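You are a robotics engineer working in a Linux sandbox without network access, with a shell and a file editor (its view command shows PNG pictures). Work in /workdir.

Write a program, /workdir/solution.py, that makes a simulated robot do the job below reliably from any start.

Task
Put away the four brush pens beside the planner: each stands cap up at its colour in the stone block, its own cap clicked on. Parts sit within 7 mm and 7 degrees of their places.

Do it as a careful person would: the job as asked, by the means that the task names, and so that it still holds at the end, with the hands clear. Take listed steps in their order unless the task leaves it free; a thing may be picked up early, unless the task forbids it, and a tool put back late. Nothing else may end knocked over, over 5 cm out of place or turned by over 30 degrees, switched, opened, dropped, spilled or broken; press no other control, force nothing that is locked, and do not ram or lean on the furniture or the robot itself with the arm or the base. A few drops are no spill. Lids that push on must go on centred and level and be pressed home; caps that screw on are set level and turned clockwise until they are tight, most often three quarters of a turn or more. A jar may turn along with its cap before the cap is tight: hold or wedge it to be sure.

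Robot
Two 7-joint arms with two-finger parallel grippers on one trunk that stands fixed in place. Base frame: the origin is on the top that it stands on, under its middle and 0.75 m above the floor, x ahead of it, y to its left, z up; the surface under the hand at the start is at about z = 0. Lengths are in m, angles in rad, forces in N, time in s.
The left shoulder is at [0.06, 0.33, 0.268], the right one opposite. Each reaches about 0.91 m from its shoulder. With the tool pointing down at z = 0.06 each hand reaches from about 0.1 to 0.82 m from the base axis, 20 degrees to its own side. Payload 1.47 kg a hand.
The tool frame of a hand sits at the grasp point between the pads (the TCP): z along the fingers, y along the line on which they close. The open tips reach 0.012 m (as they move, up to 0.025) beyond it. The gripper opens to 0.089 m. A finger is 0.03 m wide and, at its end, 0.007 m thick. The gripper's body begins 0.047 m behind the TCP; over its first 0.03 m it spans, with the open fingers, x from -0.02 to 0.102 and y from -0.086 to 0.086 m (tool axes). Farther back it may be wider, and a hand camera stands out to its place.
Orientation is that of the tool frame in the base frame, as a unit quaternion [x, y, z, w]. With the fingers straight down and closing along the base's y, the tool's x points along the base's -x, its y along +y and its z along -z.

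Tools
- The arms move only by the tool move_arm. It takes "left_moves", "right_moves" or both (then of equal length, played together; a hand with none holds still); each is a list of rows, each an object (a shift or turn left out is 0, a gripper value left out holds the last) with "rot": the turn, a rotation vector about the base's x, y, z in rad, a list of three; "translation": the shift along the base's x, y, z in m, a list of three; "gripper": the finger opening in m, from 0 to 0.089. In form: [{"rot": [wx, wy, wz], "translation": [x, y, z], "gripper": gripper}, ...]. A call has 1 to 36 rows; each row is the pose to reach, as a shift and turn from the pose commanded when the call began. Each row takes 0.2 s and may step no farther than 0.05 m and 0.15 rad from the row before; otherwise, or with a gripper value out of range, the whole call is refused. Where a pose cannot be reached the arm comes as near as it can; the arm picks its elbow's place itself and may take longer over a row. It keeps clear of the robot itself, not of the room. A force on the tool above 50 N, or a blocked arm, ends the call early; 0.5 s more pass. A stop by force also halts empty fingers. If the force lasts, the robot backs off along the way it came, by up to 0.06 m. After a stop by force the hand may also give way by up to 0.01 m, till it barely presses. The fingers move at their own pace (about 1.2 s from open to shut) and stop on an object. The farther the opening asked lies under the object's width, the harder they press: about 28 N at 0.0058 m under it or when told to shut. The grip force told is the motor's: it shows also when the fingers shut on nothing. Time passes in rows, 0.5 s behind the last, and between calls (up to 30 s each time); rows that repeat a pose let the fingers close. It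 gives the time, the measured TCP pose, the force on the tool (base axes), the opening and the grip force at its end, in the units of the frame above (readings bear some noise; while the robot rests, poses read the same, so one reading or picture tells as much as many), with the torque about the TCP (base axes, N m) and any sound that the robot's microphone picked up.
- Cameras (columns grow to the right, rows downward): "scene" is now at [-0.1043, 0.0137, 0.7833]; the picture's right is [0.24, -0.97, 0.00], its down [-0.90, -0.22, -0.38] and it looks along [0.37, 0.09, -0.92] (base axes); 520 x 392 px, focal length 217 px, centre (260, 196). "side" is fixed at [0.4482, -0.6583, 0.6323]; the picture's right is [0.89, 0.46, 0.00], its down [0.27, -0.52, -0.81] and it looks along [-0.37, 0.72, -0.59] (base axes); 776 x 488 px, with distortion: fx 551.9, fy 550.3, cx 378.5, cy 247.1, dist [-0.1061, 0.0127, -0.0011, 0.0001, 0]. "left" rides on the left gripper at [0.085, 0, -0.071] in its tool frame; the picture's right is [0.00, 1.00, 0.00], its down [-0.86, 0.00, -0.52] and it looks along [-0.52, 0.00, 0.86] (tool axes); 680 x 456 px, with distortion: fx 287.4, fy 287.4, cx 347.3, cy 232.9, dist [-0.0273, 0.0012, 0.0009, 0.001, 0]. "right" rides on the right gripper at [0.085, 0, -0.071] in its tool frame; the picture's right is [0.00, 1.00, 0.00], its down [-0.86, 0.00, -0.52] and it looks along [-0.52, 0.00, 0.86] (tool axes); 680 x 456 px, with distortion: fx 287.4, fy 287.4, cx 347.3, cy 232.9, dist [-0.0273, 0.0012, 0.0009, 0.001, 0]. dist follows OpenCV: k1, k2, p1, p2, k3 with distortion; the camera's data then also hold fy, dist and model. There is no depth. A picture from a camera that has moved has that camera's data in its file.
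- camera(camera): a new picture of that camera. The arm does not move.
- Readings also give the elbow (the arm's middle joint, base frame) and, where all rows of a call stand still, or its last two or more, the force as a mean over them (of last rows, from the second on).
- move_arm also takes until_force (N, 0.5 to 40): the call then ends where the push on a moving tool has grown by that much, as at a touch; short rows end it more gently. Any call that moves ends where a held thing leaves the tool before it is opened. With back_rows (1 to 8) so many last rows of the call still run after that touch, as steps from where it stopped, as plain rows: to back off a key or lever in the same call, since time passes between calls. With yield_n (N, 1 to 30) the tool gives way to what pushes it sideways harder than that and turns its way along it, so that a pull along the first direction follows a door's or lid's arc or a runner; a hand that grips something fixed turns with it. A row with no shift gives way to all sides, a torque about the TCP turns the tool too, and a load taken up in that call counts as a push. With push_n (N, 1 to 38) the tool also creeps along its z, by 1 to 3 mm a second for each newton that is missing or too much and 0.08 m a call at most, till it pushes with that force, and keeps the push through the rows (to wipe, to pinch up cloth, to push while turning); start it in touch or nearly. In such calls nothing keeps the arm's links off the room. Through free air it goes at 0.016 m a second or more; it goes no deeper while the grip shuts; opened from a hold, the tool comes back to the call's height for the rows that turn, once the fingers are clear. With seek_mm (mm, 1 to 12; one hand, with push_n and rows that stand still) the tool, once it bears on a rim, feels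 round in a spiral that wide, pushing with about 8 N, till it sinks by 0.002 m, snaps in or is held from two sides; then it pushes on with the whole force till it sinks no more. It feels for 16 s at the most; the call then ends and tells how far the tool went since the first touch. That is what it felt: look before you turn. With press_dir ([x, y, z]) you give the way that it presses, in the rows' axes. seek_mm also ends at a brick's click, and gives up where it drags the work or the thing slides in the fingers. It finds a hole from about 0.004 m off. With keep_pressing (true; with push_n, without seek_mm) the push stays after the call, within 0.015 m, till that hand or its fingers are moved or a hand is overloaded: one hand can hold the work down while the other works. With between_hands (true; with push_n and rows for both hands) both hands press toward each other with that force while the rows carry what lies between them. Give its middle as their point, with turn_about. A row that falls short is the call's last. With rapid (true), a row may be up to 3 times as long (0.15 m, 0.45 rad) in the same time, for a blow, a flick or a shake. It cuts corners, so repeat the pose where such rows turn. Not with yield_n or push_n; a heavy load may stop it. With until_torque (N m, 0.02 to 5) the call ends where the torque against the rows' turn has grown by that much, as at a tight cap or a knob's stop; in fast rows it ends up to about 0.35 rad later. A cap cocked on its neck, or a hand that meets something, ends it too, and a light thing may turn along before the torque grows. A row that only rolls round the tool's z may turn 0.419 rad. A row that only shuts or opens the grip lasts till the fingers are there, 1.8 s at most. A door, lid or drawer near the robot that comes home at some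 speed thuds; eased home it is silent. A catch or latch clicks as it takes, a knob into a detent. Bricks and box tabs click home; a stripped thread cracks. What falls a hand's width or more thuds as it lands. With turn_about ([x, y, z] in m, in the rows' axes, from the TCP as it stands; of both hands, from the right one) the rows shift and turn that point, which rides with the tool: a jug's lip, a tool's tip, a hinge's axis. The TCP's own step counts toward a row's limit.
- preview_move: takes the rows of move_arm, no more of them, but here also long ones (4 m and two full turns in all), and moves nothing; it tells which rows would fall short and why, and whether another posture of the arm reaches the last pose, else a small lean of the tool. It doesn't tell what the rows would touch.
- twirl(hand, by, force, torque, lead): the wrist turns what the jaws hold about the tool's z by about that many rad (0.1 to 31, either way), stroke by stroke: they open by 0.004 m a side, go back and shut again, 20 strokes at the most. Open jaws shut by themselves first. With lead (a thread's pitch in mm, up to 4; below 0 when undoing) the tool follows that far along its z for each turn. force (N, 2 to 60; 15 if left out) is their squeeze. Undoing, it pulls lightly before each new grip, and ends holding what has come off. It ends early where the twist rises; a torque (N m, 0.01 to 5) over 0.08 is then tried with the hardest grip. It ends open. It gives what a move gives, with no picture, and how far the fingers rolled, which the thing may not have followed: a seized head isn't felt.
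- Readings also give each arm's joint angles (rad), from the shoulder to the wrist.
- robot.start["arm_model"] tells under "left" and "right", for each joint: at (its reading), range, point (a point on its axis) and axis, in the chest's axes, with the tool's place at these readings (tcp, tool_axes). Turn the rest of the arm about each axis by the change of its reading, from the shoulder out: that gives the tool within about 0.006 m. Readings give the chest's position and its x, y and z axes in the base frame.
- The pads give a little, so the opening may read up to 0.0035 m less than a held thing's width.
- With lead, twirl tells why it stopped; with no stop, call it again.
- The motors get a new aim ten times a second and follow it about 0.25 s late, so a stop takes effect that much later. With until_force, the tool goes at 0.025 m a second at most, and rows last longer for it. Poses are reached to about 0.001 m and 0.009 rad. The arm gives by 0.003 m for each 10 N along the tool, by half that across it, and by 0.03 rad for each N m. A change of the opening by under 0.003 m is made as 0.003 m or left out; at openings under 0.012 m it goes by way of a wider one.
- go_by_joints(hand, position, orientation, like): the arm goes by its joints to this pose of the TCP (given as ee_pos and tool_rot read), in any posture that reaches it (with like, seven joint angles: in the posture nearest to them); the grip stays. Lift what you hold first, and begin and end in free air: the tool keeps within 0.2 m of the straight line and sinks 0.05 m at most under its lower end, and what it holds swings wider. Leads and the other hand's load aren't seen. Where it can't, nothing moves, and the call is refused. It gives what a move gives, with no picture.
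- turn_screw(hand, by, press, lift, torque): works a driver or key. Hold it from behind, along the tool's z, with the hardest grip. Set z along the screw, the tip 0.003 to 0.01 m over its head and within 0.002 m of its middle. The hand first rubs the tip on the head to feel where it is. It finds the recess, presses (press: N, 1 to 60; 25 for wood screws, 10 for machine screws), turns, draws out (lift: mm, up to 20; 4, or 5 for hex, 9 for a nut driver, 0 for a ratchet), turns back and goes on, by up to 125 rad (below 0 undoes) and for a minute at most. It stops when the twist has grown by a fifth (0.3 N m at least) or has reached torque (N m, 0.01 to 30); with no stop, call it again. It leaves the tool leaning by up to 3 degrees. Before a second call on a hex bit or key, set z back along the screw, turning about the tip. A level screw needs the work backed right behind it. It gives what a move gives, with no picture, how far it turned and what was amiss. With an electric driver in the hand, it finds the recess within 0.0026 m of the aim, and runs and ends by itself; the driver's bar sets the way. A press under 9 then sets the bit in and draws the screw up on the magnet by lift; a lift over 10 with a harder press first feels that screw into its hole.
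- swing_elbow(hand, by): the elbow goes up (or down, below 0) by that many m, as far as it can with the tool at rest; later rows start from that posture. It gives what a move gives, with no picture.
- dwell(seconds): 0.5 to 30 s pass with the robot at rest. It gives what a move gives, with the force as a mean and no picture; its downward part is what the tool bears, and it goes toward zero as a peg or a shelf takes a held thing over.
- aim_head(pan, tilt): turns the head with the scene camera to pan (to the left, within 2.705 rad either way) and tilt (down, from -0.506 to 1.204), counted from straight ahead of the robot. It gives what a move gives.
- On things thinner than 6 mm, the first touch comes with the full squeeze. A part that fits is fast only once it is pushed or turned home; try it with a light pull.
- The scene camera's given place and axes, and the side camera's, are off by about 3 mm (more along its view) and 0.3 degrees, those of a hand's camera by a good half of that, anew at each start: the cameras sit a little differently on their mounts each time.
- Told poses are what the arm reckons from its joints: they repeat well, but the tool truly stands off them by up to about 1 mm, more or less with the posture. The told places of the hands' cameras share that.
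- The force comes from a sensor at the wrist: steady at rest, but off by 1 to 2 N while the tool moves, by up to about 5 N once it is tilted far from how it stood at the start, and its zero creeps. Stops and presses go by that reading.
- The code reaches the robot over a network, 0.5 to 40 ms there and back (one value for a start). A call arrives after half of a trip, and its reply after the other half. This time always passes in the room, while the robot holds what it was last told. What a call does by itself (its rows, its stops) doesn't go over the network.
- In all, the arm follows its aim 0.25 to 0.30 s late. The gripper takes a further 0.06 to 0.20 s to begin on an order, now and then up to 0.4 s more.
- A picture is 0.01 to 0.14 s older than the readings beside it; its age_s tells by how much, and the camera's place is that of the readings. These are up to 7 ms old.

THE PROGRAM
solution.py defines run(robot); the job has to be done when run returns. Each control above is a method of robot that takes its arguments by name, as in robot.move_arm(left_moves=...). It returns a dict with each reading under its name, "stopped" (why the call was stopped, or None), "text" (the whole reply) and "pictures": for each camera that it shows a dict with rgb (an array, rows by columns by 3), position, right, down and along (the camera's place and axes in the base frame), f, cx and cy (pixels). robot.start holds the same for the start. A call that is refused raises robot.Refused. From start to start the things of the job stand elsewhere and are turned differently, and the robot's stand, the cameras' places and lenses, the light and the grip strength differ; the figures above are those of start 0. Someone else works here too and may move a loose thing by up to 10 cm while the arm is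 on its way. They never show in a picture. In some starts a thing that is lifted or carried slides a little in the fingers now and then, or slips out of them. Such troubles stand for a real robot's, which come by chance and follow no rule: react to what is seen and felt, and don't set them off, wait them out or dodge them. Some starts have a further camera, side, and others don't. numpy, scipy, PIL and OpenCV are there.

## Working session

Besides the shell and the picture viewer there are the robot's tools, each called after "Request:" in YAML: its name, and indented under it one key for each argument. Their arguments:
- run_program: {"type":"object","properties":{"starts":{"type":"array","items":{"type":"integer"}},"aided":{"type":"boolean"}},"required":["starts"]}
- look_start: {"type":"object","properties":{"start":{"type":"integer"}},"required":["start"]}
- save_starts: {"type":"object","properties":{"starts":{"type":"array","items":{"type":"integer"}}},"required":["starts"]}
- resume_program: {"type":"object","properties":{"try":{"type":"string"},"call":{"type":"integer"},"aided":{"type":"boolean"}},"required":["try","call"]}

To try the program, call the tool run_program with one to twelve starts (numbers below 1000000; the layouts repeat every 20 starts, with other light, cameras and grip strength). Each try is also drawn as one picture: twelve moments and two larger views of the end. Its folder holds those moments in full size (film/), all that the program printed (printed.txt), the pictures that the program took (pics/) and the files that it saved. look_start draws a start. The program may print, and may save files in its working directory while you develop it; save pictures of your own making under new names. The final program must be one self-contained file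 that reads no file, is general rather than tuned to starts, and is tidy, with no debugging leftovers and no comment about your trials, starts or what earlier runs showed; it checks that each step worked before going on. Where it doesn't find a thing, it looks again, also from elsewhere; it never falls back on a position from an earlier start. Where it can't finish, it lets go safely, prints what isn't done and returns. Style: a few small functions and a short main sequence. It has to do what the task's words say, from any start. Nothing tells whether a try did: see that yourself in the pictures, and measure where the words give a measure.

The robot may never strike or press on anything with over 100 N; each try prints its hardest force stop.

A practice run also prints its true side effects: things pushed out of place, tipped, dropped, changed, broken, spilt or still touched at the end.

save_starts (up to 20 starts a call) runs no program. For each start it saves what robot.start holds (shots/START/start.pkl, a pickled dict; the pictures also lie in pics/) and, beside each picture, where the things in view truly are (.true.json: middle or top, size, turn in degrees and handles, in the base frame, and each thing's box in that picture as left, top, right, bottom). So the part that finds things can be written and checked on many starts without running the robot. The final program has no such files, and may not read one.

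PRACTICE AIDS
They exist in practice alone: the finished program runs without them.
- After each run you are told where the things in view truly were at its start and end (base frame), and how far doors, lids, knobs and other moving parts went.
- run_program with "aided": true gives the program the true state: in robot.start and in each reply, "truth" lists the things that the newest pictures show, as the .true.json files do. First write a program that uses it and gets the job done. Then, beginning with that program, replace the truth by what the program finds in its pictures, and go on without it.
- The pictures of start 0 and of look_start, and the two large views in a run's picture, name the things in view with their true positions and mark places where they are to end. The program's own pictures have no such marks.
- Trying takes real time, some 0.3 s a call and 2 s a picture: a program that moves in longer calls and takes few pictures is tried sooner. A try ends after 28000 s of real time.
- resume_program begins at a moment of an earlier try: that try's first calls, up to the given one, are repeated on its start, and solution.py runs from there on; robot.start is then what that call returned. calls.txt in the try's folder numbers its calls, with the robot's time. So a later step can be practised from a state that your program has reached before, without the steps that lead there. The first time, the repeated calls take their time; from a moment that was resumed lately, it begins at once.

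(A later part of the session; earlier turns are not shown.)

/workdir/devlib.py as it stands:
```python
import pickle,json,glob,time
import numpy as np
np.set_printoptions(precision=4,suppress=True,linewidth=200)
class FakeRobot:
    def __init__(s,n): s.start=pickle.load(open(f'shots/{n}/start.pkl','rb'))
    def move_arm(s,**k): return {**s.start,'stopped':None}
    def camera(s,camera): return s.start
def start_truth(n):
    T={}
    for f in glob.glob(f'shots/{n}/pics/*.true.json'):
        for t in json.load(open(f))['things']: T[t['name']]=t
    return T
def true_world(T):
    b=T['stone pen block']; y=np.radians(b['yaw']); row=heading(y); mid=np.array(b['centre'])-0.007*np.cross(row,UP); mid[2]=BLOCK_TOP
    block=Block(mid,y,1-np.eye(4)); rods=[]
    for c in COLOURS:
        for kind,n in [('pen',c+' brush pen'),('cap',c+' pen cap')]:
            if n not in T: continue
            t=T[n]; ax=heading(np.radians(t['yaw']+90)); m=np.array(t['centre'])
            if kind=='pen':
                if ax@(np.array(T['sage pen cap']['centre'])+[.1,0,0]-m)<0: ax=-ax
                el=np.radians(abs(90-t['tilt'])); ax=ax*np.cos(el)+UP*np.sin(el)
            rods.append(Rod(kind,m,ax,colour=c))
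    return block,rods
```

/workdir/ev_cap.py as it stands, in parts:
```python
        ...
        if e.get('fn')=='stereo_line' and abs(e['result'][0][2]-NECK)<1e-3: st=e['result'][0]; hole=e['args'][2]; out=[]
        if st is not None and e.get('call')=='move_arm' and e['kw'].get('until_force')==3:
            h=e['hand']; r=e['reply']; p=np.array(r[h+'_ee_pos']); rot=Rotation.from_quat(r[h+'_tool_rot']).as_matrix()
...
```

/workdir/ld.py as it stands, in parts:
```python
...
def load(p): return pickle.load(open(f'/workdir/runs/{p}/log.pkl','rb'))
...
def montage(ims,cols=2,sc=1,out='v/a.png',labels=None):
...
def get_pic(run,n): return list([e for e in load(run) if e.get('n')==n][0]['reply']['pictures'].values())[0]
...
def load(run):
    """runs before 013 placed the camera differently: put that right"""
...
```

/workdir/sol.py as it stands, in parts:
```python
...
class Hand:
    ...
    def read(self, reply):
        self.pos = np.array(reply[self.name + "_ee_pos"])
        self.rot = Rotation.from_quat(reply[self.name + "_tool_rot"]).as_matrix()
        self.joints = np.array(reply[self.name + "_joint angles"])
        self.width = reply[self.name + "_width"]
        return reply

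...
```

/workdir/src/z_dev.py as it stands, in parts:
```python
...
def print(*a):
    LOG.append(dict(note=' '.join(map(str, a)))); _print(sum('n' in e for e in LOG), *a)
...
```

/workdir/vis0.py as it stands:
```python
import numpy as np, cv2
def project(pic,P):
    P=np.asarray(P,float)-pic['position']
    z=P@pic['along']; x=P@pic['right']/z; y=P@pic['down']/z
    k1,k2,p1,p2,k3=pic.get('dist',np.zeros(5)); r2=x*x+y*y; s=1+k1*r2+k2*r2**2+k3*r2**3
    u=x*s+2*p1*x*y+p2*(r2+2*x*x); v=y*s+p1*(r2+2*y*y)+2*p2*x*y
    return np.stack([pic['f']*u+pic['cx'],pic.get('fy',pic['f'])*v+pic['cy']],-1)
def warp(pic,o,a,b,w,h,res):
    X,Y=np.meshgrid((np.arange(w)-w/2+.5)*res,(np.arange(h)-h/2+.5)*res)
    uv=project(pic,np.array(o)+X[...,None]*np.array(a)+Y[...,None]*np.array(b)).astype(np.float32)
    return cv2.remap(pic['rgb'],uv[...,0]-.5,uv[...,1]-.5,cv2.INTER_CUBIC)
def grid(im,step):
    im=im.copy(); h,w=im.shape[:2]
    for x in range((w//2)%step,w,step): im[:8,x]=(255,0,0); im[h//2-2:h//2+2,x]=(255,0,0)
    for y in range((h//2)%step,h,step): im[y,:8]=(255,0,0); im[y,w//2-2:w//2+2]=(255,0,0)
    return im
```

Request:
run_program:
  starts: [6,7,8,10]
  aided: true

```text
start 6: the program ran to its end; ended at 512 s after 313 calls; force stops 0; side effects: none; picture: runs/013_start6/film.png
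truly, at the start (base frame, m): stone pen block middle [0.226, -0.133, 0.028], turned -97.0 degrees; ochre brush pen middle [0.287, 0.274, 0.005], turned -93.0 degrees; sand brush pen middle [0.324, 0.31, 0.005], turned -114.0 degrees; sage brush pen middle [0.436, -0.061, 0.017], turned 11.0 degrees; rose brush pen middle [0.339, -0.193, 0.005], turned 150.0 degrees; ochre pen cap middle [0.206, 0.145, 0.006], turned -90.0 degrees; sand pen cap middle [0.251, -0.285, 0.006], turned -90.0 degrees; sage pen cap middle [0.345, 0.095, 0.017], turned 148.0 degrees; rose pen cap middle [0.202, 0.204, 0.006], turned -94.0 degrees; right calendar page middle [0.445, 0.026, 0.013], its own corners [[0.327, 0.063, 0.009], [0.369, -0.068, 0.014], [0.562, -0.009, 0.014], [0.523, 0.123, 0.009]], 100% lying open; review page middle [0.445, 0.026, 0.012], its own corners [[0.327, 0.063, 0.009], [0.369, -0.068, 0.014], [0.562, -0.009, 0.014], [0.523, 0.123, 0.009]], 100% lying open; left calendar page middle [0.404, 0.16, 0.012], its own corners [[0.288, 0.195, 0.014], [0.327, 0.063, 0.009], [0.523, 0.123, 0.009], [0.481, 0.255, 0.014]], 100% lying open; planner middle [0.448, 0.023, 0.007], turned -73.0 degrees; planner cover middle [0.404, 0.162, 0.007], turned to 177.9 degrees (shut 0.0, open 180.0); bookmark ribbon middle [0.293, 0.06, 0.002], its own corners [[0.325, 0.064, 0.006], [0.323, 0.072, 0.006], [0.26, 0.056, 0.0], [0.262, 0.047, 0.0]], 100% lying open; binder clip lever middle [0.485, -0.038, 0.015], turned to 31.4 degrees (shut 0.0, open 68.0)
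truly, at the end (base frame, m): stone pen block middle [0.226, -0.133, 0.028], turned -97.0 degrees; ochre brush pen middle [0.241, -0.065, 0.102], turned 141.0 degrees; sand brush pen middle [0.236, -0.11, 0.102], turned 72.0 degrees; sage brush pen middle [0.23, -0.157, 0.102], turned 130.0 degrees; rose brush pen middle [0.225, -0.202, 0.102], turned -100.0 degrees; ochre pen cap middle [0.241, -0.065, 0.177], turned -50.0 degrees; sand pen cap middle [0.236, -0.11, 0.177], turned -70.0 degrees; sage pen cap middle [0.23, -0.157, 0.177], turned -89.0 degrees; rose pen cap middle [0.225, -0.202, 0.177], turned -90.0 degrees; shopping card middle [0.34, 0.78, 0.0], its own corners [[0.308, 0.835, 0.0], [0.299, 0.731, 0.0], [0.372, 0.724, 0.0], [0.382, 0.829, 0.0]], 100% lying open; print key middle [0.316, -0.582, 0.039], slid to -0.0 (shut 0.0, open 0.002); swatch card middle [0.26, 0.6, 0.0], its own corners [[0.216, 0.647, 0.0], [0.231, 0.543, 0.0], [0.304, 0.553, 0.0], [0.289, 0.657, 0.0]], 100% lying open; label printer's power key middle [0.316, -0.534, 0.039], slid to -0.0 (shut 0.0, open 0.002); ink pad lid middle [0.399, 0.6, 0.014], turned to -0.0 degrees (shut 0.0, open 175.0); label printer middle [0.36, -0.56, 0.018], turned -90.0 degrees; cassette flap middle [0.39, -0.56, 0.035], turned to -0.0 degrees (shut 0.0, open 110.0)
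truly, parts that move: planner cover turns from 0 (shut) to 180 (open) degrees: 177.9 at the start, 177.9 to 177.9 on the way, 177.9 at the end; binder clip lever turns from 0 (shut) to 68 (open) degrees: 31.4 at the start, 31.4 to 31.4 on the way, 31.4 at the end; print key slides from 0 (shut) to 2 (open) mm: -0 at the start, -0 to -0 on the way, -0 at the end; label printer's power key slides from 0 (shut) to 2 (open) mm: -0 at the start, -0 to -0 on the way, -0 at the end; cassette flap turns from 0 (shut) to 110 (open) degrees: -0 at the start, -0 to -0 on the way, -0 at the end; ink pad lid turns from 0 (shut) to 175 (open) degrees: -0 at the start, -0 to -0 on the way, -0 at the end; punch plunger slides from 0 (shut) to 7 (open) mm: -0 at the start, -0 to -0 on the way, -0 at the end; binder clip lever turns from 0 (shut) to 67 (open) degrees: 32.4 at the start, 32.2 to 34.3 on the way, 32.6 at the end
240 Trying again: the block is not where it was.

start 7: the program ran to its end; ended at 450 s after 281 calls; force stops 0; side effects: none; picture: runs/013_start7/film.png
truly, at the start (base frame, m): stone pen block middle [0.188, -0.151, 0.028], turned -106.0 degrees; ochre brush pen middle [0.287, 0.224, 0.005], turned -93.0 degrees; sand brush pen middle [0.305, 0.265, 0.005], turned -111.0 degrees; sage brush pen middle [0.446, -0.119, 0.017], turned 5.0 degrees; rose brush pen middle [0.348, -0.229, 0.005], turned 153.0 degrees; ochre pen cap middle [0.206, 0.095, 0.006], turned -90.0 degrees; sand pen cap middle [0.26, -0.333, 0.006], turned -87.0 degrees; sage pen cap middle [0.372, 0.046, 0.017], turned 142.0 degrees; rose pen cap middle [0.192, 0.16, 0.006], turned -91.0 degrees; right calendar page middle [0.465, -0.033, 0.013],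 its own corners [[0.351, 0.016, 0.009], [0.379, -0.119, 0.014], [0.577, -0.081, 0.014], [0.552, 0.055, 0.009]], 100% lying open; left calendar page middle [0.438, 0.104, 0.012], its own corners [[0.326, 0.152, 0.014], [0.351, 0.016, 0.009], [0.552, 0.055, 0.009], [0.524, 0.19, 0.014]], 100% lying open; planner middle [0.467, -0.037, 0.007], turned -79.0 degrees; planner cover middle [0.438, 0.106, 0.007], turned to 177.9 degrees (shut 0.0, open 180.0); binder clip lever middle [0.497, -0.101, 0.015], turned to 31.4 degrees (shut 0.0, open 68.0); blush highlighter cap middle [0.669, -0.263, 0.122], turned 0.0 degrees; sepia fineliner cap middle [0.669, -0.237, 0.122], turned 0.0 degrees
truly, at the end (base frame, m): stone pen block middle [0.187, -0.151, 0.028], turned -106.0 degrees; ochre brush pen middle [0.212, -0.086, 0.102], turned 140.0 degrees; sand brush pen middle [0.201, -0.132, 0.102], turned 90.0 degrees; sage brush pen middle [0.188, -0.175, 0.102], turned 122.0 degrees; rose brush pen middle [0.175, -0.219, 0.102], turned -90.0 degrees; ochre pen cap middle [0.212, -0.086, 0.177], turned -60.0 degrees; sand pen cap middle [0.201, -0.132, 0.177], turned -90.0 degrees; sage pen cap middle [0.188, -0.175, 0.177], turned -58.0 degrees; rose pen cap middle [0.175, -0.219, 0.177], turned -110.0 degrees; print key middle [0.316, -0.632, 0.039], slid to -0.0 (shut 0.0, open 0.002); shopping card middle [0.34, 0.73, 0.0], its own corners [[0.308, 0.785, 0.0], [0.299, 0.681, 0.0], [0.372, 0.674, 0.0], [0.382, 0.779, 0.0]], 100% lying open; label printer's power key middle [0.316, -0.584, 0.039], slid to -0.0 (shut 0.0, open 0.002); label printer middle [0.36, -0.61, 0.018], turned -90.0 degrees; cassette flap middle [0.39, -0.61, 0.035], turned to -0.0 degrees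 (shut 0.0, open 110.0); misspelt label middle [0.245, -0.59, 0.0], turned -66.0 degrees; punch plunger middle [0.492, 0.75, 0.043], slid to -0.0 (shut 0.0, open 0.007)
truly, parts that move: planner cover turns from 0 (shut) to 180 (open) degrees: 177.9 at the start, 177.9 to 177.9 on the way, 177.9 at the end; binder clip lever turns from 0 (shut) to 68 (open) degrees: 31.4 at the start, 31.4 to 31.4 on the way, 31.4 at the end; print key slides from 0 (shut) to 2 (open) mm: -0 at the start, -0 to -0 on the way, -0 at the end; label printer's power key slides from 0 (shut) to 2 (open) mm: -0 at the start, -0 to -0 on the way, -0 at the end; cassette flap turns from 0 (shut) to 110 (open) degrees: -0 at the start, -0 to -0 on the way, -0 at the end; binder clip lever turns from 0 (shut) to 67 (open) degrees: 32.4 at the start, 32.4 to 33.9 on the way, 32.4 at the end; ink pad lid turns from 0 (shut) to 175 (open) degrees: -0 at the start, -0 to -0 on the way, -0 at the end; binder clip lever turns from 0 (shut) to 67 (open) degrees: 32.4 at the start, 32.4 to 32.4 on the way, 32.4 at the end

start 8: the program ran to its end; ended at 475 s after 321 calls; force stops 0; side effects: none; picture: runs/013_start8/film.png
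truly, at the start (base frame, m): stone pen block middle [0.203, -0.109, 0.028], turned -71.0 degrees; ochre brush pen middle [0.287, 0.274, 0.005], turned -93.0 degrees; sand brush pen middle [0.324, 0.31, 0.005], turned -114.0 degrees; sage brush pen middle [0.473, -0.065, 0.017], turned 21.0 degrees; rose brush pen middle [0.366, -0.187, 0.005], turned 157.0 degrees; ochre pen cap middle [0.206, 0.145, 0.006], turned -90.0 degrees; sand pen cap middle [0.251, -0.285, 0.006], turned -90.0 degrees; sage pen cap middle [0.356, 0.074, 0.017], turned 158.0 degrees; rose pen cap middle [0.186, 0.192, 0.006], turned -87.0 degrees; left calendar page middle [0.404, 0.147, 0.012], its own corners [[0.283, 0.163, 0.014], [0.344, 0.039, 0.009], [0.527, 0.131, 0.009], [0.464, 0.253, 0.014]], 100% lying open; planner cover middle [0.403, 0.15, 0.007], turned to 177.9 degrees (shut 0.0, open 180.0); binder clip lever middle [0.371, 0.209, 0.015], turned to 32.3 degrees (shut 0.0, open 67.0); wire binder clip middle [0.366, 0.219, 0.002], turned 114.0 degrees; right calendar page middle [0.467, 0.023, 0.013], its own corners [[0.344, 0.039, 0.009], [0.407, -0.083, 0.014], [0.587, 0.007, 0.014], [0.527, 0.131, 0.009]], 100% lying open; bookmark ribbon middle [0.311, 0.03, 0.002], its own corners [[0.342, 0.039, 0.006], [0.339, 0.047, 0.006], [0.279, 0.021, 0.0], [0.282, 0.013, 0.0]], 100% lying open; planner middle [0.47, 0.019, 0.007], turned -63.0 degrees
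truly, at the end (base frame, m): stone pen block middle [0.203, -0.109, 0.028], turned -71.0 degrees; ochre brush pen middle [0.187, -0.042, 0.102], turned 161.0 degrees; sand brush pen middle [0.202, -0.085, 0.102], turned 129.0 degrees; sage brush pen middle [0.217, -0.129, 0.102], turned 140.0 degrees; rose brush pen middle [0.231, -0.172, 0.102], turned -59.0 degrees; ochre pen cap middle [0.187, -0.042, 0.177], turned -62.0 degrees; sand pen cap middle [0.202, -0.085, 0.177], turned -141.0 degrees; sage pen cap middle [0.217, -0.129, 0.177], turned -69.0 degrees; rose pen cap middle [0.231, -0.172, 0.177], turned -88.0 degrees; shopping card middle [0.34, 0.78, 0.0], its own corners [[0.308, 0.835, 0.0], [0.299, 0.731, 0.0], [0.372, 0.724, 0.0], [0.382, 0.829, 0.0]], 100% lying open; print key middle [0.316, -0.582, 0.039], slid to -0.0 (shut 0.0, open 0.002); swatch card middle [0.26, 0.6, 0.0], its own corners [[0.216, 0.647, 0.0], [0.231, 0.543, 0.0], [0.304, 0.553, 0.0], [0.289, 0.657, 0.0]], 100% lying open; label printer's power key middle [0.316, -0.534, 0.039], slid to -0.0 (shut 0.0, open 0.002); ink pad lid middle [0.399, 0.6, 0.014], turned to -0.0 degrees (shut 0.0, open 175.0); label printer middle [0.36, -0.56, 0.018], turned -90.0 degrees; cassette flap middle [0.39, -0.56, 0.035], turned to -0.0 degrees (shut 0.0, open 110.0)
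truly, parts that move: planner cover turns from 0 (shut) to 180 (open) degrees: 177.9 at the start, 177.9 to 177.9 on the way, 177.9 at the end; binder clip lever turns from 0 (shut) to 67 (open) degrees: 32.3 at the start, 32 to 34.2 on the way, 32.3 at the end; print key slides from 0 (shut) to 2 (open) mm: -0 at the start, -0 to -0 on the way, -0 at the end; label printer's power key slides from 0 (shut) to 2 (open) mm: -0 at the start, -0 to -0 on the way, -0 at the end; cassette flap turns from 0 (shut) to 110 (open) degrees: -0 at the start, -0 to -0 on the way, -0 at the end; binder clip lever turns from 0 (shut) to 68 (open) degrees: 31.4 at the start, 31.4 to 31.4 on the way, 31.4 at the end; ink pad lid turns from 0 (shut) to 175 (open) degrees: -0 at the start, -0 to -0 on the way, -0 at the end; binder clip lever turns from 0 (shut) to 68 (open) degrees: 31.4 at the start, 31.4 to 31.4 on the way, 31.4 at the end
92 Trying again: the left hand fell short: stopped in row 3 (left hand): the held thing left the tool; the commanded pose is now the measured one.

start 10: the program ran to its end; ended at 485 s after 348 calls; force stops 0; side effects: none; picture: runs/013_start10/film.png
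truly, at the start (base frame, m): stone pen block middle [0.184, -0.021, 0.028], turned -73.0 degrees; ochre brush pen middle [0.287, 0.324, 0.005], turned -93.0 degrees; sand brush pen middle [0.324, 0.36, 0.005], turned -114.0 degrees; sage brush pen middle [0.431, -0.016, 0.017], turned 16.0 degrees; rose brush pen middle [0.368, -0.132, 0.005], turned 156.0 degrees; ochre pen cap middle [0.206, 0.195, 0.006], turned -90.0 degrees; sand pen cap middle [0.251, -0.235, 0.006], turned -90.0 degrees; sage pen cap middle [0.327, 0.132, 0.017], turned 153.0 degrees; rose pen cap middle [0.191, 0.248, 0.006], turned -88.0 degrees; binder clip lever middle [0.353, 0.265, 0.015], turned to 32.3 degrees (shut 0.0, open 67.0); left calendar page middle [0.381, 0.201, 0.012], its own corners [[0.262, 0.227, 0.014], [0.311, 0.098, 0.009], [0.502, 0.175, 0.009], [0.449, 0.302, 0.014]], 100% lying open; planner cover middle [0.38, 0.203, 0.007], turned to 177.9 degrees (shut 0.0, open 180.0); black fineliner cap middle [0.669, -0.111, 0.122], turned 0.0 degrees; wire binder clip middle [0.349, 0.276, 0.002], turned 109.0 degrees; sepia fineliner cap middle [0.669, -0.137, 0.122], turned 0.0 degrees; blush highlighter cap middle [0.669, -0.163, 0.122], turned 0.0 degrees
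truly, at the end (base frame, m): stone pen block middle [0.184, -0.021, 0.028], turned -73.0 degrees; ochre brush pen middle [0.171, 0.048, 0.102], turned 120.0 degrees; sand brush pen middle [0.185, 0.003, 0.102], turned 80.0 degrees; sage brush pen middle [0.198, -0.041, 0.102], turned 89.0 degrees; rose brush pen middle [0.212, -0.085, 0.102], turned -111.0 degrees; ochre pen cap middle [0.171, 0.048, 0.177], turned -60.0 degrees; sand pen cap middle [0.185, 0.003, 0.177], turned -90.0 degrees; sage pen cap middle [0.198, -0.041, 0.177], turned -120.0 degrees; rose pen cap middle [0.212, -0.085, 0.177], turned -119.0 degrees; swatch card middle [0.26, 0.65, 0.0], its own corners [[0.216, 0.697, 0.0], [0.231, 0.593, 0.0], [0.304, 0.603, 0.0], [0.289, 0.707, 0.0]], 100% lying open; shopping card middle [0.34, 0.83, 0.0], its own corners [[0.308, 0.885, 0.0], [0.299, 0.781, 0.0], [0.372, 0.774, 0.0], [0.382, 0.879, 0.0]], 100% lying open; ink pad lid middle [0.399, 0.65, 0.014], turned to -0.0 degrees (shut 0.0, open 175.0); print key middle [0.316, -0.532, 0.039], slid to -0.0 (shut 0.0, open 0.002); 'to do' stamp middle [0.488, 0.702, 0.017], turned -78.0 degrees; label printer middle [0.36, -0.51, 0.018], turned -90.0 degrees; punch plunger middle [0.492, 0.85, 0.043], slid to -0.0 (shut 0.0, open 0.007)
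truly, parts that move: binder clip lever turns from 0 (shut) to 67 (open) degrees: 32.3 at the start, 32.1 to 32.3 on the way, 32.3 at the end; planner cover turns from 0 (shut) to 180 (open) degrees: 177.9 at the start, 177.9 to 177.9 on the way, 177.9 at the end; print key slides from 0 (shut) to 2 (open) mm: -0 at the start, -0 to -0 on the way, -0 at the end; label printer's power key slides from 0 (shut) to 2 (open) mm: -0 at the start, -0 to -0 on the way, -0 at the end; cassette flap turns from 0 (shut) to 110 (open) degrees: -0 at the start, -0 to -0 on the way, -0 at the end; binder clip lever turns from 0 (shut) to 68 (open) degrees: 31.4 at the start, 31.4 to 31.4 on the way, 31.4 at the end; planner spine turns from -2 (shut) to 93 (open) degrees: 89 at the start, 89 to 89 on the way, 89 at the end; ink pad lid turns from 0 (shut) to 175 (open) degrees: -0 at the start, -0 to -0 on the way, -0 at the end
235 Trying again: the left hand fell short: None.
```

```bash
cd /workdir && sed -i "s/get('until_force')==3/get('until_force')==2.5 and 'cap' in e['stack'] and 'pick' not in e['stack']/" ev_cap.py && python3 ev_cap.py 013 && python3 ev_slide.py 013 && python3 show.py 013_start6 232 246 && python3 show.py 013_start8 84 104 && python3 show.py 013_start10 222 242
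```

```text
start10 106 l san | holeerr   0.7   0.2 | neckerr  -0.1  -0.2 | tiplean  -2.0  -1.0 | cap-tip   1.2  -0.4 tilt 1 z 208 STOP 2.5N:208 2.5N:208 2.5N:208 2.5N:208 2.5N:198 10N:183*
start10 116 l san | holeerr   1.6   0.5 | neckerr   1.0  -0.1 | tiplean  -2.0  -1.0 | cap-tip   4.6   0.0 tilt 0 z 208 STOP 2.5N:208 2.5N:208 2.5N:208 2.5N:198 10N:183*
start10 126 l san | holeerr   1.3   0.0 | neckerr   1.4  -0.5 | tiplean  -2.0  -1.0 | cap-tip  -0.9  -1.7 tilt 1 z 208 STOP 2.5N:208 2.5N:208 2.5N:198 10N:183*
start10 136 l san | holeerr   1.0   0.5 | neckerr   0.1  -0.2 | tiplean  -2.0  -1.0 | cap-tip   6.6   0.0 tilt 1 z 208 STOP 2.5N:208 2.5N:198 10N:183*
start10 146 l san | holeerr   0.7   0.2 | neckerr   0.7  -0.3 | tiplean  -2.0  -1.0 | cap-tip  -5.8  -0.4 tilt 1 z 208 STOP 2.5N:198 10N:183*
start10 156 l san | holeerr   1.0  -0.2 | neckerr  -0.4  -0.9 | tiplean   0.3  -1.0 | cap-tip   0.3  -1.2 tilt 1 z 198  10N:183*
start10 207 l sag | holeerr   0.9  -1.0 | neckerr   0.1  -2.5 | tiplean  -0.1   1.4 | cap-tip   0.5  -4.2 tilt 1 z 197  10N:183 16N:182*
start10 294 r och | holeerr   0.7  -1.1 | neckerr   1.2   1.4 | tiplean  -3.7  -1.6 | cap-tip   2.2   1.1 tilt 1 z 197  10N:183 16N:181* 2.5N:24 2.5N:209 2.5N:221 2.5N:198 10N:183*
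start10 322 r ros | holeerr   0.9   1.2 | neckerr   1.9  -0.6 | tiplean  -1.7   0.3 | cap-tip   2.5  -1.0 tilt 1 z 209 STOP 2.5N:221 2.5N:198 10N:183*
start10 332 r ros | holeerr   1.5   1.8 | neckerr   1.5   0.0 | tiplean  -1.7   0.3 | cap-tip   6.2  -0.7 tilt 1 z 221 STOP 2.5N:198 10N:183*
start10 342 r ros | holeerr   1.8   1.3 | neckerr   2.5  -0.4 | tiplean  -1.7   0.3 | cap-tip  -0.2   0.2 tilt 0 z 198  10N:183*
start6 106 l san | holeerr  -0.6   0.3 | neckerr  -1.1   2.2 | tiplean   0.3  -3.8 | cap-tip  -0.7   3.5 tilt 1 z 198  10N:182*
start6 167 r ros | holeerr   1.4  -0.8 | neckerr   0.7  -1.9 | tiplean  -0.7   2.7 | cap-tip  -0.1  -4.0 tilt 1 z 197  10N:184 16N:182*
start6 220 l sag | holeerr   0.3   0.5 | neckerr  -0.9   0.4 | tiplean   0.5  -0.4 | cap-tip   1.2   0.2 tilt 1 z 197  10N:182 16N:180*
start6 307 r och | holeerr   0.1  -0.7 | neckerr   1.7   1.7 | tiplean  -2.5  -3.5 | cap-tip   1.9   3.2 tilt 1 z 197  10N:184 16N:182*
start7 108 l san | holeerr   1.4   0.9 | neckerr  -0.3   1.3 | tiplean  -0.2  -0.7 | cap-tip  -0.9   0.4 tilt 1 z 198  10N:181*
start7 160 r ros | holeerr   0.7   2.0 | neckerr   0.3  -1.2 | tiplean   1.5   3.5 | cap-tip   0.1  -1.6 tilt 0 z 198  10N:183*
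start7 212 l sag | holeerr   1.3   0.6 | neckerr  -2.8  -1.7 | tiplean   3.5   3.3 | cap-tip  -6.0  -2.9 tilt 0 z 208 STOP 2.5N:197 10N:183 16N:182*
start7 222 l sag | holeerr   0.7   0.6 | neckerr  -1.4  -1.9 | tiplean   3.5   3.3 | cap-tip  -1.0  -2.9 tilt 0 z 197  10N:183 16N:182*
start7 275 r och | holeerr   0.8   0.6 | neckerr   1.5   0.5 | tiplean  -2.5  -1.3 | cap-tip   3.2  -0.2 tilt 0 z 197  10N:182 16N:180*
start8 157 r ros | holeerr   1.2  -0.8 | neckerr  -0.5  -1.9 | tiplean   2.9   2.2 | cap-tip  -3.2  -1.6 tilt 0 z 208 STOP 2.5N:197 10N:183* 2.5N:225 2.5N:225 10N:225 16N:225*
start8 167 r ros | holeerr   0.9  -1.3 | neckerr  -1.3  -2.1 | tiplean   2.9   2.2 | cap-tip  -1.5  -2.6 tilt 0 z 197  10N:183* 2.5N:225 2.5N:225 10N:225 16N:225*
start8 195 l san | holeerr   0.5   0.6 | neckerr   0.1  -0.5 | tiplean   0.5  -1.1 | cap-tip  -0.8  -1.3 tilt 2 z 197  10N:182 16N:181*
start8 247 l sag | holeerr   1.1   1.9 | neckerr  -1.1   0.8 | tiplean   2.1  -0.7 | cap-tip  -2.2   1.6 tilt 0 z 198  10N:182 16N:181*
start8 306 r och | holeerr   0.0  -1.3 | neckerr  -1.5   0.4 | tiplean  -1.1  -2.3 | cap-tip  -3.6   1.5 tilt 1 z 208 STOP 2.5N:197 10N:182*
start8 316 r och | holeerr   0.0  -1.0 | neckerr   0.4   0.6 | tiplean  -1.1  -2.3 | cap-tip   0.9   2.3 tilt 2 z 197  10N:182*
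start7 75 sand brush pen  -2.5  -0.2  19.8 ->  -4.7   0.3  20.7 tilt 0->-0 w 10.0->10.0 approach 
start7 207 sage pen cap   5.2  -0.3  20.7 ->   5.1  -0.3  16.3 tilt nan->0 w 13.2->11.5 lean 
start8 92 SLIP sand pen cap   246  -284   108 ['pick', 'go', 'move']
start8 146 rose pen cap   5.3   0.1  20.6 ->   5.5   0.7  17.2 tilt 0->0 w 13.2->12.8 pick 
start8 147 rose pen cap   5.5   0.7  17.2 ->   5.5   0.4  15.8 tilt 0->-1 w 12.8->11.6 travel 
start8 187 sand pen cap   3.8   0.3  18.9 ->   3.9  -0.4  19.2 tilt -1->2 w 13.2->13.2 approach 
start8 266 ochre brush pen  -1.5   0.8  21.4 ->  -3.6  -1.1  21.1 tilt 0->-0 w 10.0->10.0 travel 
start8 295 ochre pen cap   5.0   0.7  21.0 ->   5.8   0.5  17.7 tilt 0->-1 w 13.2->11.6 pick 
232 mo r ['pick'] 288.7 274.0 110.8 w 27.2 F -0.3 0.2 0.4  
233 mo r ['pick'] 287.8 274.0 45.8 w 27.2 F -0.1 0.2 0.0   [ocp tool -0.7 -0.0 40.8 tilt 90]
234 mo r ['pick'] 288.4 274.9 24.7 w 27.2 F 0.0 0.3 0.7 STOP 18 (right hand): the force on the tool change  [ocp tool -1.3 1.0 19.7 tilt 90]
235 mo r ['pick'] 288.4 274.9 24.7 w 27.2 F 0.1 0.1 0.8   [ocp tool -1.3 1.0 19.7 tilt 90]
236 mo r ['pick'] 288.5 274.9 25.7 w 10.0 F 0.2 0.3 0.6   [ocp tool -1.5 -0.0 20.7 tilt 90]
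   in_tool -0.2 0.9 21.0 | 1.000 -0.001 0.000
237 mo r ['pick'] 288.1 273.2 110.6 w 10.0 F 0.1 0.2 -0.2   [ocp tool -1.1 -0.8 20.6 tilt 90]
238 mo r ['pick'] 339.4 164.2 278.9 w 10.0 F -0.1 0.1 0.1   [ocp tool -1.4 0.2 20.9 tilt 90]
239 go r ['travel'] 293.7 -1.2 252.0 w 10.0 F 0.3 0.1 -0.1   [ocp tool -1.5 0.2 21.1 tilt 45]
240 pic r ['approach']
   block None
NOTE Trying again: the block is not where it was.
241 mo r ['recover'] 293.9 -1.6 301.8 w 10.0 F 0.4 0.0 -0.3   [ocp tool -1.4 0.6 20.9 tilt 45]
242 mo r ['recover'] 318.0 18.6 333.9 w 10.0 F 0.3 0.0 -0.4   [ocp tool -1.3 0.5 21.1 tilt 45]
243 mo r ['recover'] 318.7 18.3 333.8 w 10.0 F -0.2 0.1 -0.1   [ocp tool -1.6 0.5 20.7 tilt 45]
244 go r ['travel'] 339.7 163.9 279.4 w 10.0 F 0.2 0.3 0.5   [ocp tool -1.6 -0.1 20.4 tilt 90]
245 mo r ['recover'] 288.9 273.9 113.2 w 10.0 F -0.1 0.3 0.1   [ocp tool -1.9 -0.9 20.2 tilt 90]
246 mo r ['recover'] 288.6 274.9 25.8 w 10.0 F 0.1 0.2 0.5 STOP 22 (right hand): the force on the tool change  [ocp tool -1.5 -0.1 20.8 tilt 90]
84 pic l ['inspect']
85 mo l ['inspect'] 246.2 -324.6 110.2 w 88.8 F -0.3 0.0 0.5  
86 pic l ['inspect']
   rods [('cap', '250 -285')]
   rods [('cap', '250 -285')]
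   stereo_rod 250.4 -285.2 4.7 | 1.000 -0.004 0.000
87 mo l ['pick'] 246.1 -285.6 109.1 w 26.4 F -0.1 0.3 0.5  
88 mo l ['pick'] 246.7 -286.5 45.0 w 26.4 F -0.2 0.6 0.8   [sac tool 4.3 -1.3 39.0 tilt 91]
89 mo l ['pick'] 246.5 -284.7 25.4 w 26.4 F -0.1 0.2 1.1 STOP 15 (left hand): the force on the tool changed  [sac tool 4.5 0.2 19.4 tilt 91]
90 mo l ['pick'] 246.5 -284.8 25.4 w 26.4 F -0.1 0.0 1.0   [sac tool 4.5 0.1 19.4 tilt 91]
91 mo l ['pick'] 246.5 -284.9 25.6 w 13.2 F -0.2 -0.1 1.0   [sac tool 4.5 0.0 19.6 tilt 91]
   in_tool 3.9 0.2 19.2 | 1.000 -0.004 -0.002
92 mo l ['pick'] 245.8 -284.3 108.5 w 0.0 F -0.2 0.1 0.2 STOP 3 (left hand): the held thing left the tool;  
NOTE Trying again: the left hand fell short: stopped in row 3 (left hand): the held thing left the tool; the commanded pose is now the measured one.
93 mo l ['recover'] 245.6 -284.6 153.5 w 0.0 F -0.1 -0.2 -0.1  
94 mo l ['recover'] 245.7 -283.9 299.3 w 0.0 F 0.0 -0.4 -0.1  
95 mo l ['recover'] 245.7 -283.8 300.2 w 88.4 F 0.0 -0.5 0.5  
96 go l ['travel'] 340.7 29.8 336.9 w 88.4 F 0.9 -0.1 1.2  
97 pic l ['overlook']
   block err -0.7 -1.6 0.0
   rods [('pen', '479 -76'), ('pen', '288 274'), ('pen', '367 -186'), ('cap', '186 192'), ('cap', '206 145'), ('cap', '281 -337'), ('cap', '357 74')]
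98 go l ['travel'] 318.1 -202.4 280.4 w 88.4 F -0.1 -0.2 0.4  
99 mo l ['inspect'] 289.7 -267.8 110.4 w 88.4 F 0.0 -0.1 0.9  
100 pic l ['inspect']
101 mo l ['inspect'] 277.4 -336.2 109.9 w 88.4 F 0.0 -0.2 0.2  
102 pic l ['inspect']
   rods [('cap', '278 -336')]
   rods [('pen', '365 -187'), ('cap', '278 -337')]
   stereo_rod 279.0 -336.1 6.9 | 0.988 -0.152 0.000
103 mo l ['confirm'] 318.2 -201.2 279.7 w 88.4 F 0.1 -0.3 0.5  
104 go l ['travel'] 436.2 -30.9 279.9 w 88.4 F 0.1 -0.2 0.9  
222 mo l ['pick'] 366.3 -131.8 25.2 w 9.9 F 0.9 0.4 -0.3   [rop tool -0.3 -0.2 20.2 tilt 90]
   in_tool 0.1 0.8 20.0 | 1.000 -0.002 0.001
223 mo l ['pick'] 367.9 -131.7 111.1 w 9.9 F 0.8 0.0 -0.4   [rop tool -0.3 0.2 20.1 tilt 90]
224 mo l ['pick'] 377.4 -65.9 280.1 w 9.9 F 0.8 0.3 0.0   [rop tool -0.3 -0.3 20.1 tilt 90]
225 go l ['travel'] 296.3 -111.6 252.5 w 9.9 F 0.8 0.2 -0.1   [rop tool -0.3 -0.2 20.2 tilt 45]
226 pic l ['approach']
   block err -0.2 -0.4 0.0
227 mo l ['approach'] 247.7 -97.5 220.3 w 9.9 F 0.7 0.1 -0.4   [rop tool -0.3 0.6 20.1 tilt 0]
228 pic l ['stand']
   held_pen 0.4 -0.5 20.0 | 1.000 0.000 -0.002
229 mo l ['stand'] 228.6 -90.1 179.9 w 9.9 F 0.9 0.0 0.0   [rop tool 0.1 0.2 19.9 tilt 0]
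230 pic l ['stand']
   held_pen 0.4 -0.3 20.0 | 1.000 0.000 -0.004
231 mo l ['stand'] 229.3 -91.3 151.7 w 9.9 F 0.4 0.1 -1.1   [rop tool 0.3 0.3 20.6 tilt 0]
232 mo l ['stand'] 229.4 -91.6 114.4 w 9.9 F 0.6 0.0 0.1   [rop tool -0.4 -0.4 20.5 tilt 0]
233 mo l ['stand'] 229.4 -91.6 114.4 w 20.1 F 0.5 0.3 0.0   [rop tool -12.4 0.9 19.9 tilt 0]
234 mo l ['stand'] 253.0 -99.9 115.0 w 20.1 F 0.7 0.0 -0.1  
235 mo l ['stand'] 263.9 -102.6 155.1 w 20.1 F 0.5 0.4 -0.2  
NOTE Trying again: the left hand fell short: None.
236 mo l ['recover'] 266.0 -102.9 154.9 w 20.1 F 0.6 0.3 0.1  
237 mo l ['recover'] 265.5 -102.9 300.7 w 20.1 F 0.5 0.4 -0.3  
238 mo l ['recover'] 265.6 -102.9 300.7 w 88.5 F 0.5 0.4 -0.3  
239 go l ['travel'] 340.6 30.4 336.7 w 88.5 F 0.8 0.1 0.0  
240 pic l ['overlook']
   block err -0.6 0.6 0.0
   rods [('pen', '290 325'), ('cap', '138 -83'), ('cap', '188 -95'), ('cap', '191 249'), ('cap', '206 196')]
241 mo l ['recover'] 362.2 31.2 376.5 w 88.5 F 0.6 0.1 -0.2  
242 mo l ['recover'] 362.0 30.9 376.3 w 88.5 F 0.7 0.1 -0.5  /workdir/ev_slide.py:12: RuntimeWarning: invalid value encountered in arccos
  _,k,v=near[0]; c=(v['centre']-p)@rot*1e3; tt=np.degrees(np.arccos(abs(rot[2,0]))); dt=min(v['tilt'],180-v['tilt'])-tt
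```

View /workdir/runs/013_start10/film.png

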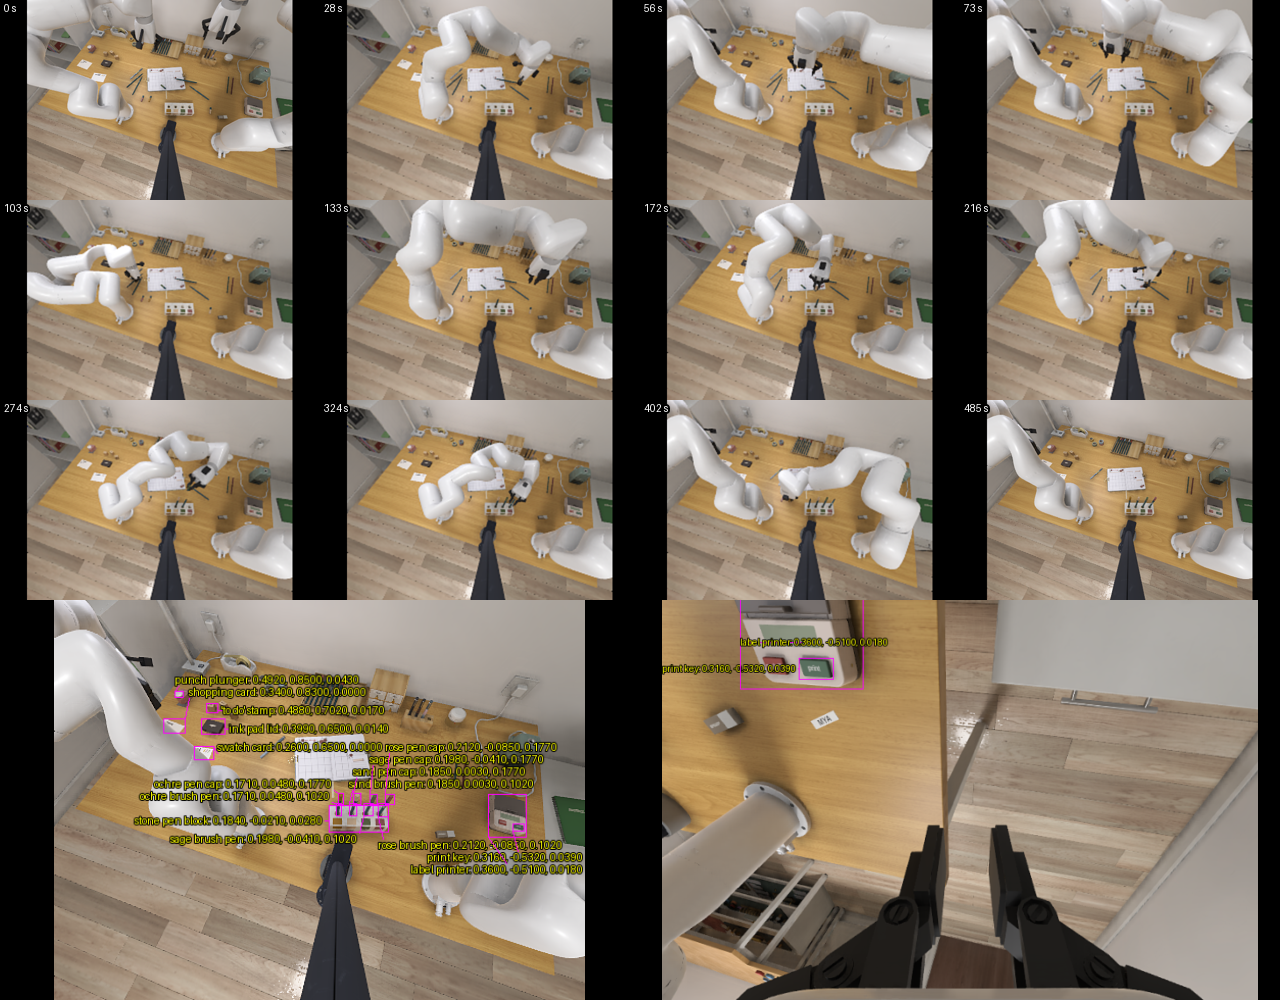

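```bash
cd /workdir && cat > t.py <<'E'
exec(open('ld.py').read())
L=load('013_start10')
for e in L:
    if e.get('n') in (234,235,236): print(e['reply']['text'][:330].replace('\n',' | ')); print(e['reply']['left_joint angles'], e['reply']['left_elbow'])
montage([get_pic('013_start6',240),get_pic('013_start10',104),get_pic('013_start10',124),get_pic('013_start10',154)])
E
python3 t.py; python3 show.py 013_start10 92 130; python3 show.py 013_start10 240 275 | cut -c1-150
```

```text
time: 325.2 | left_ee_pos: [0.253, -0.0999, 0.115] | left_tool_rot: [0.12, 0.698, 0.122, -0.696] | left_wrist_force: [0.7, 0.0, -0.1] | left_moment: [-0.02, 0.03, 0.02] | left_width: 0.0201 | left_grip_force: 0.1 | left_joint angles: [0.782, 1.489, 0.098, 0.508, 0.801, 2.503, -2.335] | left_elbow: [0.2669, 0.118, 0.2401] | right_ee_pos: [0.2763, 
[0.782, 1.489, 0.098, 0.508, 0.801, 2.503, -2.335] [0.2669, 0.118, 0.2401]
time: 326.8 | left_ee_pos: [0.2639, -0.1026, 0.1551] | left_tool_rot: [0.118, 0.698, 0.119, -0.696] | left_wrist_force: [0.5, 0.4, -0.2] | left_moment: [-0.02, 0.03, 0.05] | left_width: 0.0201 | left_grip_force: 0.1 | left_joint angles: [0.737, 1.525, 0.284, 0.367, 0.768, 2.555, -2.152] | left_elbow: [0.2691, 0.1212, 0.2309] | left hand out of re
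[0.737, 1.525, 0.284, 0.367, 0.768, 2.555, -2.152] [0.2691, 0.1212, 0.2309]
time: 327.6 | left_ee_pos: [0.266, -0.1029, 0.1549] | left_tool_rot: [0.115, 0.699, 0.115, -0.697] | left_wrist_force: [0.6, 0.3, 0.1] | left_moment: [-0.04, -0.01, 0.06] | left_width: 0.0201 | left_grip_force: 0.1 | left_joint angles: [0.73, 1.527, 0.302, 0.367, 0.757, 2.548, -2.147] | left_elbow: [0.27, 0.1221, 0.2308] | left hand out of reach,
[0.73, 1.527, 0.302, 0.367, 0.757, 2.548, -2.147] [0.27, 0.1221, 0.2308]
92 mo l ['pick'] 246.1 -234.9 25.3 w 26.4 F 0.1 0.5 0.3   [sac tool 5.0 0.2 19.3 tilt 91]
93 mo l ['pick'] 246.0 -234.9 25.3 w 13.2 F 0.2 0.3 0.2   [sac tool 5.1 0.2 19.3 tilt 91]
   in_tool 4.6 -0.2 19.0 | 1.000 0.000 -0.004
94 mo l ['pick'] 245.9 -233.6 111.1 w 13.2 F 0.2 0.5 0.5   [sac tool 5.2 -0.5 19.1 tilt 91]
95 mo l ['pick'] 300.1 -140.6 279.5 w 13.2 F 0.6 0.2 -0.1   [sac tool 5.0 0.5 19.5 tilt 91]
96 go l ['travel'] 236.8 -43.6 288.1 w 13.2 F 0.3 0.2 0.0   [sac tool 5.2 -0.6 20.1 tilt 91]
97 pic l ['approach']
   block err -0.8 -0.2 0.0
98 mo l ['approach'] 242.3 33.0 226.4 w 13.2 F 0.6 0.1 -0.1   [sac tool 5.4 0.0 19.3 tilt 1]
99 mo l ['lean'] 242.2 33.0 226.4 w 13.2 F 0.6 0.0 -0.1   [sac tool 5.4 0.1 20.2 tilt 1]
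100 pic l ['lean']
101 mo l ['lean'] 242.1 -28.5 226.7 w 13.2 F 0.2 0.4 0.0   [sac tool 5.9 -0.5 20.0 tilt 1]
102 pic l ['lean']
   stereo_line ['185.8 3.6 157.0', '0.0 -0.0 1000.0']
103 mo l ['cap'] 234.9 3.8 231.4 w 13.2 F 0.3 0.3 0.0   [sac tool 5.4 -0.3 19.9 tilt 1]
104 mo l ['cap'] 205.1 4.6 231.6 w 13.2 F 0.2 0.2 -0.2   [sac tool 5.6 0.4 19.1 tilt 1]
105 pic l ['cap']
106 mo l ['cap'] 206.0 3.2 208.5 w 13.2 F 0.3 0.1 0.9 STOP 14 (left hand): the force on the tool changed  [sac tool 5.5 0.1 20.0 tilt 1]
107 mo l ['cap'] 205.6 3.6 230.8 w 13.2 F 0.4 0.6 -0.3   [sac tool 5.8 -0.5 19.6 tilt 1]
108 mo l ['cap'] 235.5 3.9 232.6 w 13.2 F 0.1 0.0 -0.4   [sac tool 5.6 -0.2 19.5 tilt 1]
109 mo l ['lean'] 241.7 31.6 226.7 w 13.2 F 0.4 -0.1 -0.2   [sac tool 5.9 -0.3 19.7 tilt 0]
110 pic l ['lean']
111 mo l ['lean'] 242.5 -27.5 225.8 w 13.2 F 0.3 0.2 -0.4   [sac tool 5.8 -0.4 19.5 tilt 1]
112 pic l ['lean']
   stereo_line ['185.5 3.7 157.0', '0.0 -0.0 1000.0']
113 mo l ['cap'] 231.9 4.4 231.6 w 13.2 F 0.2 0.3 -0.3   [sac tool 5.8 0.3 19.9 tilt 0]
114 mo l ['cap'] 202.7 4.2 231.8 w 13.2 F 0.6 0.1 0.0   [sac tool 6.0 0.1 19.7 tilt 0]
115 pic l ['cap']
116 mo l ['cap'] 202.3 3.8 208.0 w 13.2 F 0.3 0.3 0.7 STOP 14 (left hand): the force on the tool changed  [sac tool 5.2 -0.3 19.3 tilt 0]
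117 mo l ['cap'] 202.2 4.1 231.4 w 13.2 F 0.5 0.2 -0.3   [sac tool 5.5 0.1 20.2 tilt 0]
118 mo l ['cap'] 232.3 4.1 232.1 w 13.2 F 0.3 -0.1 -0.3   [sac tool 5.2 0.1 19.3 tilt 0]
119 mo l ['lean'] 241.8 32.0 226.9 w 13.2 F 0.7 0.1 -0.1   [sac tool 6.0 -0.1 19.8 tilt 1]
120 pic l ['lean']
121 mo l ['lean'] 242.5 -27.4 225.7 w 13.2 F 0.6 0.1 -0.1   [sac tool 5.8 -0.3 19.5 tilt 0]
122 pic l ['lean']
   stereo_line ['184.9 3.7 157.0', '0.0 -0.0 1000.0']
123 mo l ['cap'] 236.8 3.5 232.2 w 13.2 F 0.5 0.3 -0.2   [sac tool 5.3 0.5 19.8 tilt 0]
124 mo l ['cap'] 207.5 4.5 230.6 w 13.2 F 0.4 0.0 -0.5   [sac tool 5.7 -0.5 19.5 tilt 1]
125 pic l ['cap']
126 mo l ['cap'] 207.2 4.2 208.2 w 13.2 F 0.5 0.0 1.2 STOP 14 (left hand): the force on the tool changed  [sac tool 5.3 0.2 20.2 tilt 0]
127 mo l ['cap'] 207.1 4.2 231.5 w 13.2 F 0.2 0.3 -0.4   [sac tool 5.6 0.2 19.1 tilt 1]
128 mo l ['cap'] 238.0 4.0 231.7 w 13.2 F 0.5 0.0 -0.3   [sac tool 5.8 0.0 20.0 tilt 0]
129 mo l ['lean'] 241.7 31.9 226.8 w 13.2 F 0.1 -0.1 0.0   [sac tool 5.9 -0.1 19.7 tilt 0]
130 pic l ['lean']
240 pic l ['overlook']
   block err -0.6 0.6 0.0
   rods [('pen', '290 325'), ('cap', '138 -83'), ('cap', '188 -95'), ('cap', '191 249'), ('cap', '206 196')]
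241 mo l ['recover'] 362.2 31.2 376.5 w 88.5 F 0.6 0.1 -0.2  
242 mo l ['recover'] 362.0 30.9 376.3 w 88.5 F 0.7 0.1 -0.5  
243 mo l ['recover'] 362.0 30.9 376.3 w 88.5 F 0.7 -0.2 -0.4  
244 mo l ['recover'] 383.8 30.6 416.0 w 88.5 F 0.7 0.3 -0.6  
245 mo l ['recover'] 383.8 30.7 416.0 w 88.5 F 0.6 0.3 -0.3  
246 mo l ['recover'] 383.8 30.7 416.0 w 88.5 F 0.6 0.3 -0.2  
247 go l ['travel'] 275.4 727.3 224.0 w 88.5 F 0.9 0.3 -0.1  
248 go r ['travel'] 339.7 194.3 280.9 w 88.8 F 0.1 0.3 0.0  
249 mo r ['inspect'] 310.4 252.7 108.1 w 88.8 F -0.3 -0.3 0.1  
250 pic r ['inspect']
251 mo r ['inspect'] 314.0 322.9 108.9 w 88.8 F -0.1 0.2 0.2  
252 pic r ['inspect']
   rods [('pen', '288 324'), ('cap', '191 246')]
   rods [('pen', '287 324'), ('cap', '189 248'), ('cap', '206 195')]
   stereo_line ['288.2 323.7 3.7', '998.5 -54.9 -6.1']
   stereo_rod 289.2 323.7 3.6 | 0.998 -0.055 -0.006
253 mo r ['pick'] 288.7 323.5 108.5 w 27.3 F -0.1 -0.2 -0.4  
254 mo r ['pick'] 289.8 324.5 46.1 w 27.3 F 0.1 0.3 0.5   [ocp tool -2.6 0.7 41.1 tilt 90]
255 mo r ['pick'] 289.5 323.7 23.9 w 27.6 F -0.3 -0.8 0.5 STOP 18 (right hand): the force on the tool change  [ocp tool -2.4 -0.2 18.9 tilt 90]
256 mo r ['pick'] 289.4 322.9 24.0 w 27.3 F 0.0 -0.5 -0.5   [ocp tool -2.5 -1.0 19.0 tilt 90]
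257 mo r ['pick'] 289.2 323.0 24.1 w 9.9 F -0.1 -0.1 -0.4   [ocp tool -2.3 -0.9 19.1 tilt 90]
   in_tool 0.0 -0.8 20.2 | 1.000 -0.003 0.000
258 mo r ['pick'] 289.1 324.7 110.6 w 9.9 F 0.0 0.0 0.2   [ocp tool -2.2 -1.2 19.6 tilt 90]
259 mo r ['pick'] 340.3 192.6 279.6 w 9.9 F -0.1 -0.3 -0.2   [ocp tool -1.3 -0.4 19.6 tilt 90]
260 go r ['travel'] 294.2 64.0 252.7 w 9.9 F -0.9 -0.7 -0.7   [ocp tool -2.2 0.4 20.1 tilt 45]
261 pic r ['approach']
   block err -1.0 -1.3 0.0
262 mo r ['approach'] 204.9 64.5 220.3 w 9.9 F -0.6 -1.1 -1.3   [ocp tool -2.2 0.9 20.3 tilt 1]
263 pic r ['stand']
   held_pen -1.4 0.3 20.2 | 1.000 0.000 -0.003
264 mo r ['stand'] 187.1 53.8 182.1 w 9.9 F -0.7 -0.6 -1.5   [ocp tool -2.0 0.5 20.6 tilt 1]
265 pic r ['stand']
   held_pen -1.7 0.5 20.2 | 1.000 0.000 0.001
266 mo r ['stand'] 188.1 54.1 153.0 w 9.9 F -1.0 -0.8 -1.1   [ocp tool -1.9 0.2 20.7 tilt 1]
267 mo r ['stand'] 187.8 54.9 117.9 w 9.9 F -0.1 3.4 0.7   [ocp tool -2.7 0.2 20.4 tilt 1]
268 mo r ['stand'] 187.8 54.9 117.5 w 20.1 F -1.1 -0.3 -1.3   [ocp tool -15.3 0.9 17.8 tilt 1]
269 mo r ['stand'] 208.0 65.9 117.2 w 20.1 F -1.0 -0.7 -1.8   [ocp tool -15.1 1.3 40.7 tilt 1]
270 mo r ['stand'] 226.4 75.6 177.9 w 20.1 F -1.1 -0.9 -1.6  
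271 mo r ['stand'] 293.5 62.2 251.8 w 20.1 F -0.8 -0.2 -0.7  
272 go r ['travel'] 272.7 116.7 280.1 w 20.1 F 0.0 0.0 -0.4  
273 mo r ['inspect'] 202.6 264.6 110.7 w 88.8 F -0.2 -0.2 -0.3  
274 pic r ['inspect']
275 mo r ['inspect'] 200.7 195.2 107.9 w 88.8 F -0.1 -0.4 0.0  Traceback (most recent call last):
  File "/workdir/t.py", line 5, in <module>
    montage([get_pic('013_start6',240),get_pic('013_start10',104),get_pic('013_start10',124),get_pic('013_start10',154)])
                                       ~~~~~~~^^^^^^^^^^^^^^^^^^^
  File "<string>", line 55, in get_pic
IndexError: list index out of range
```

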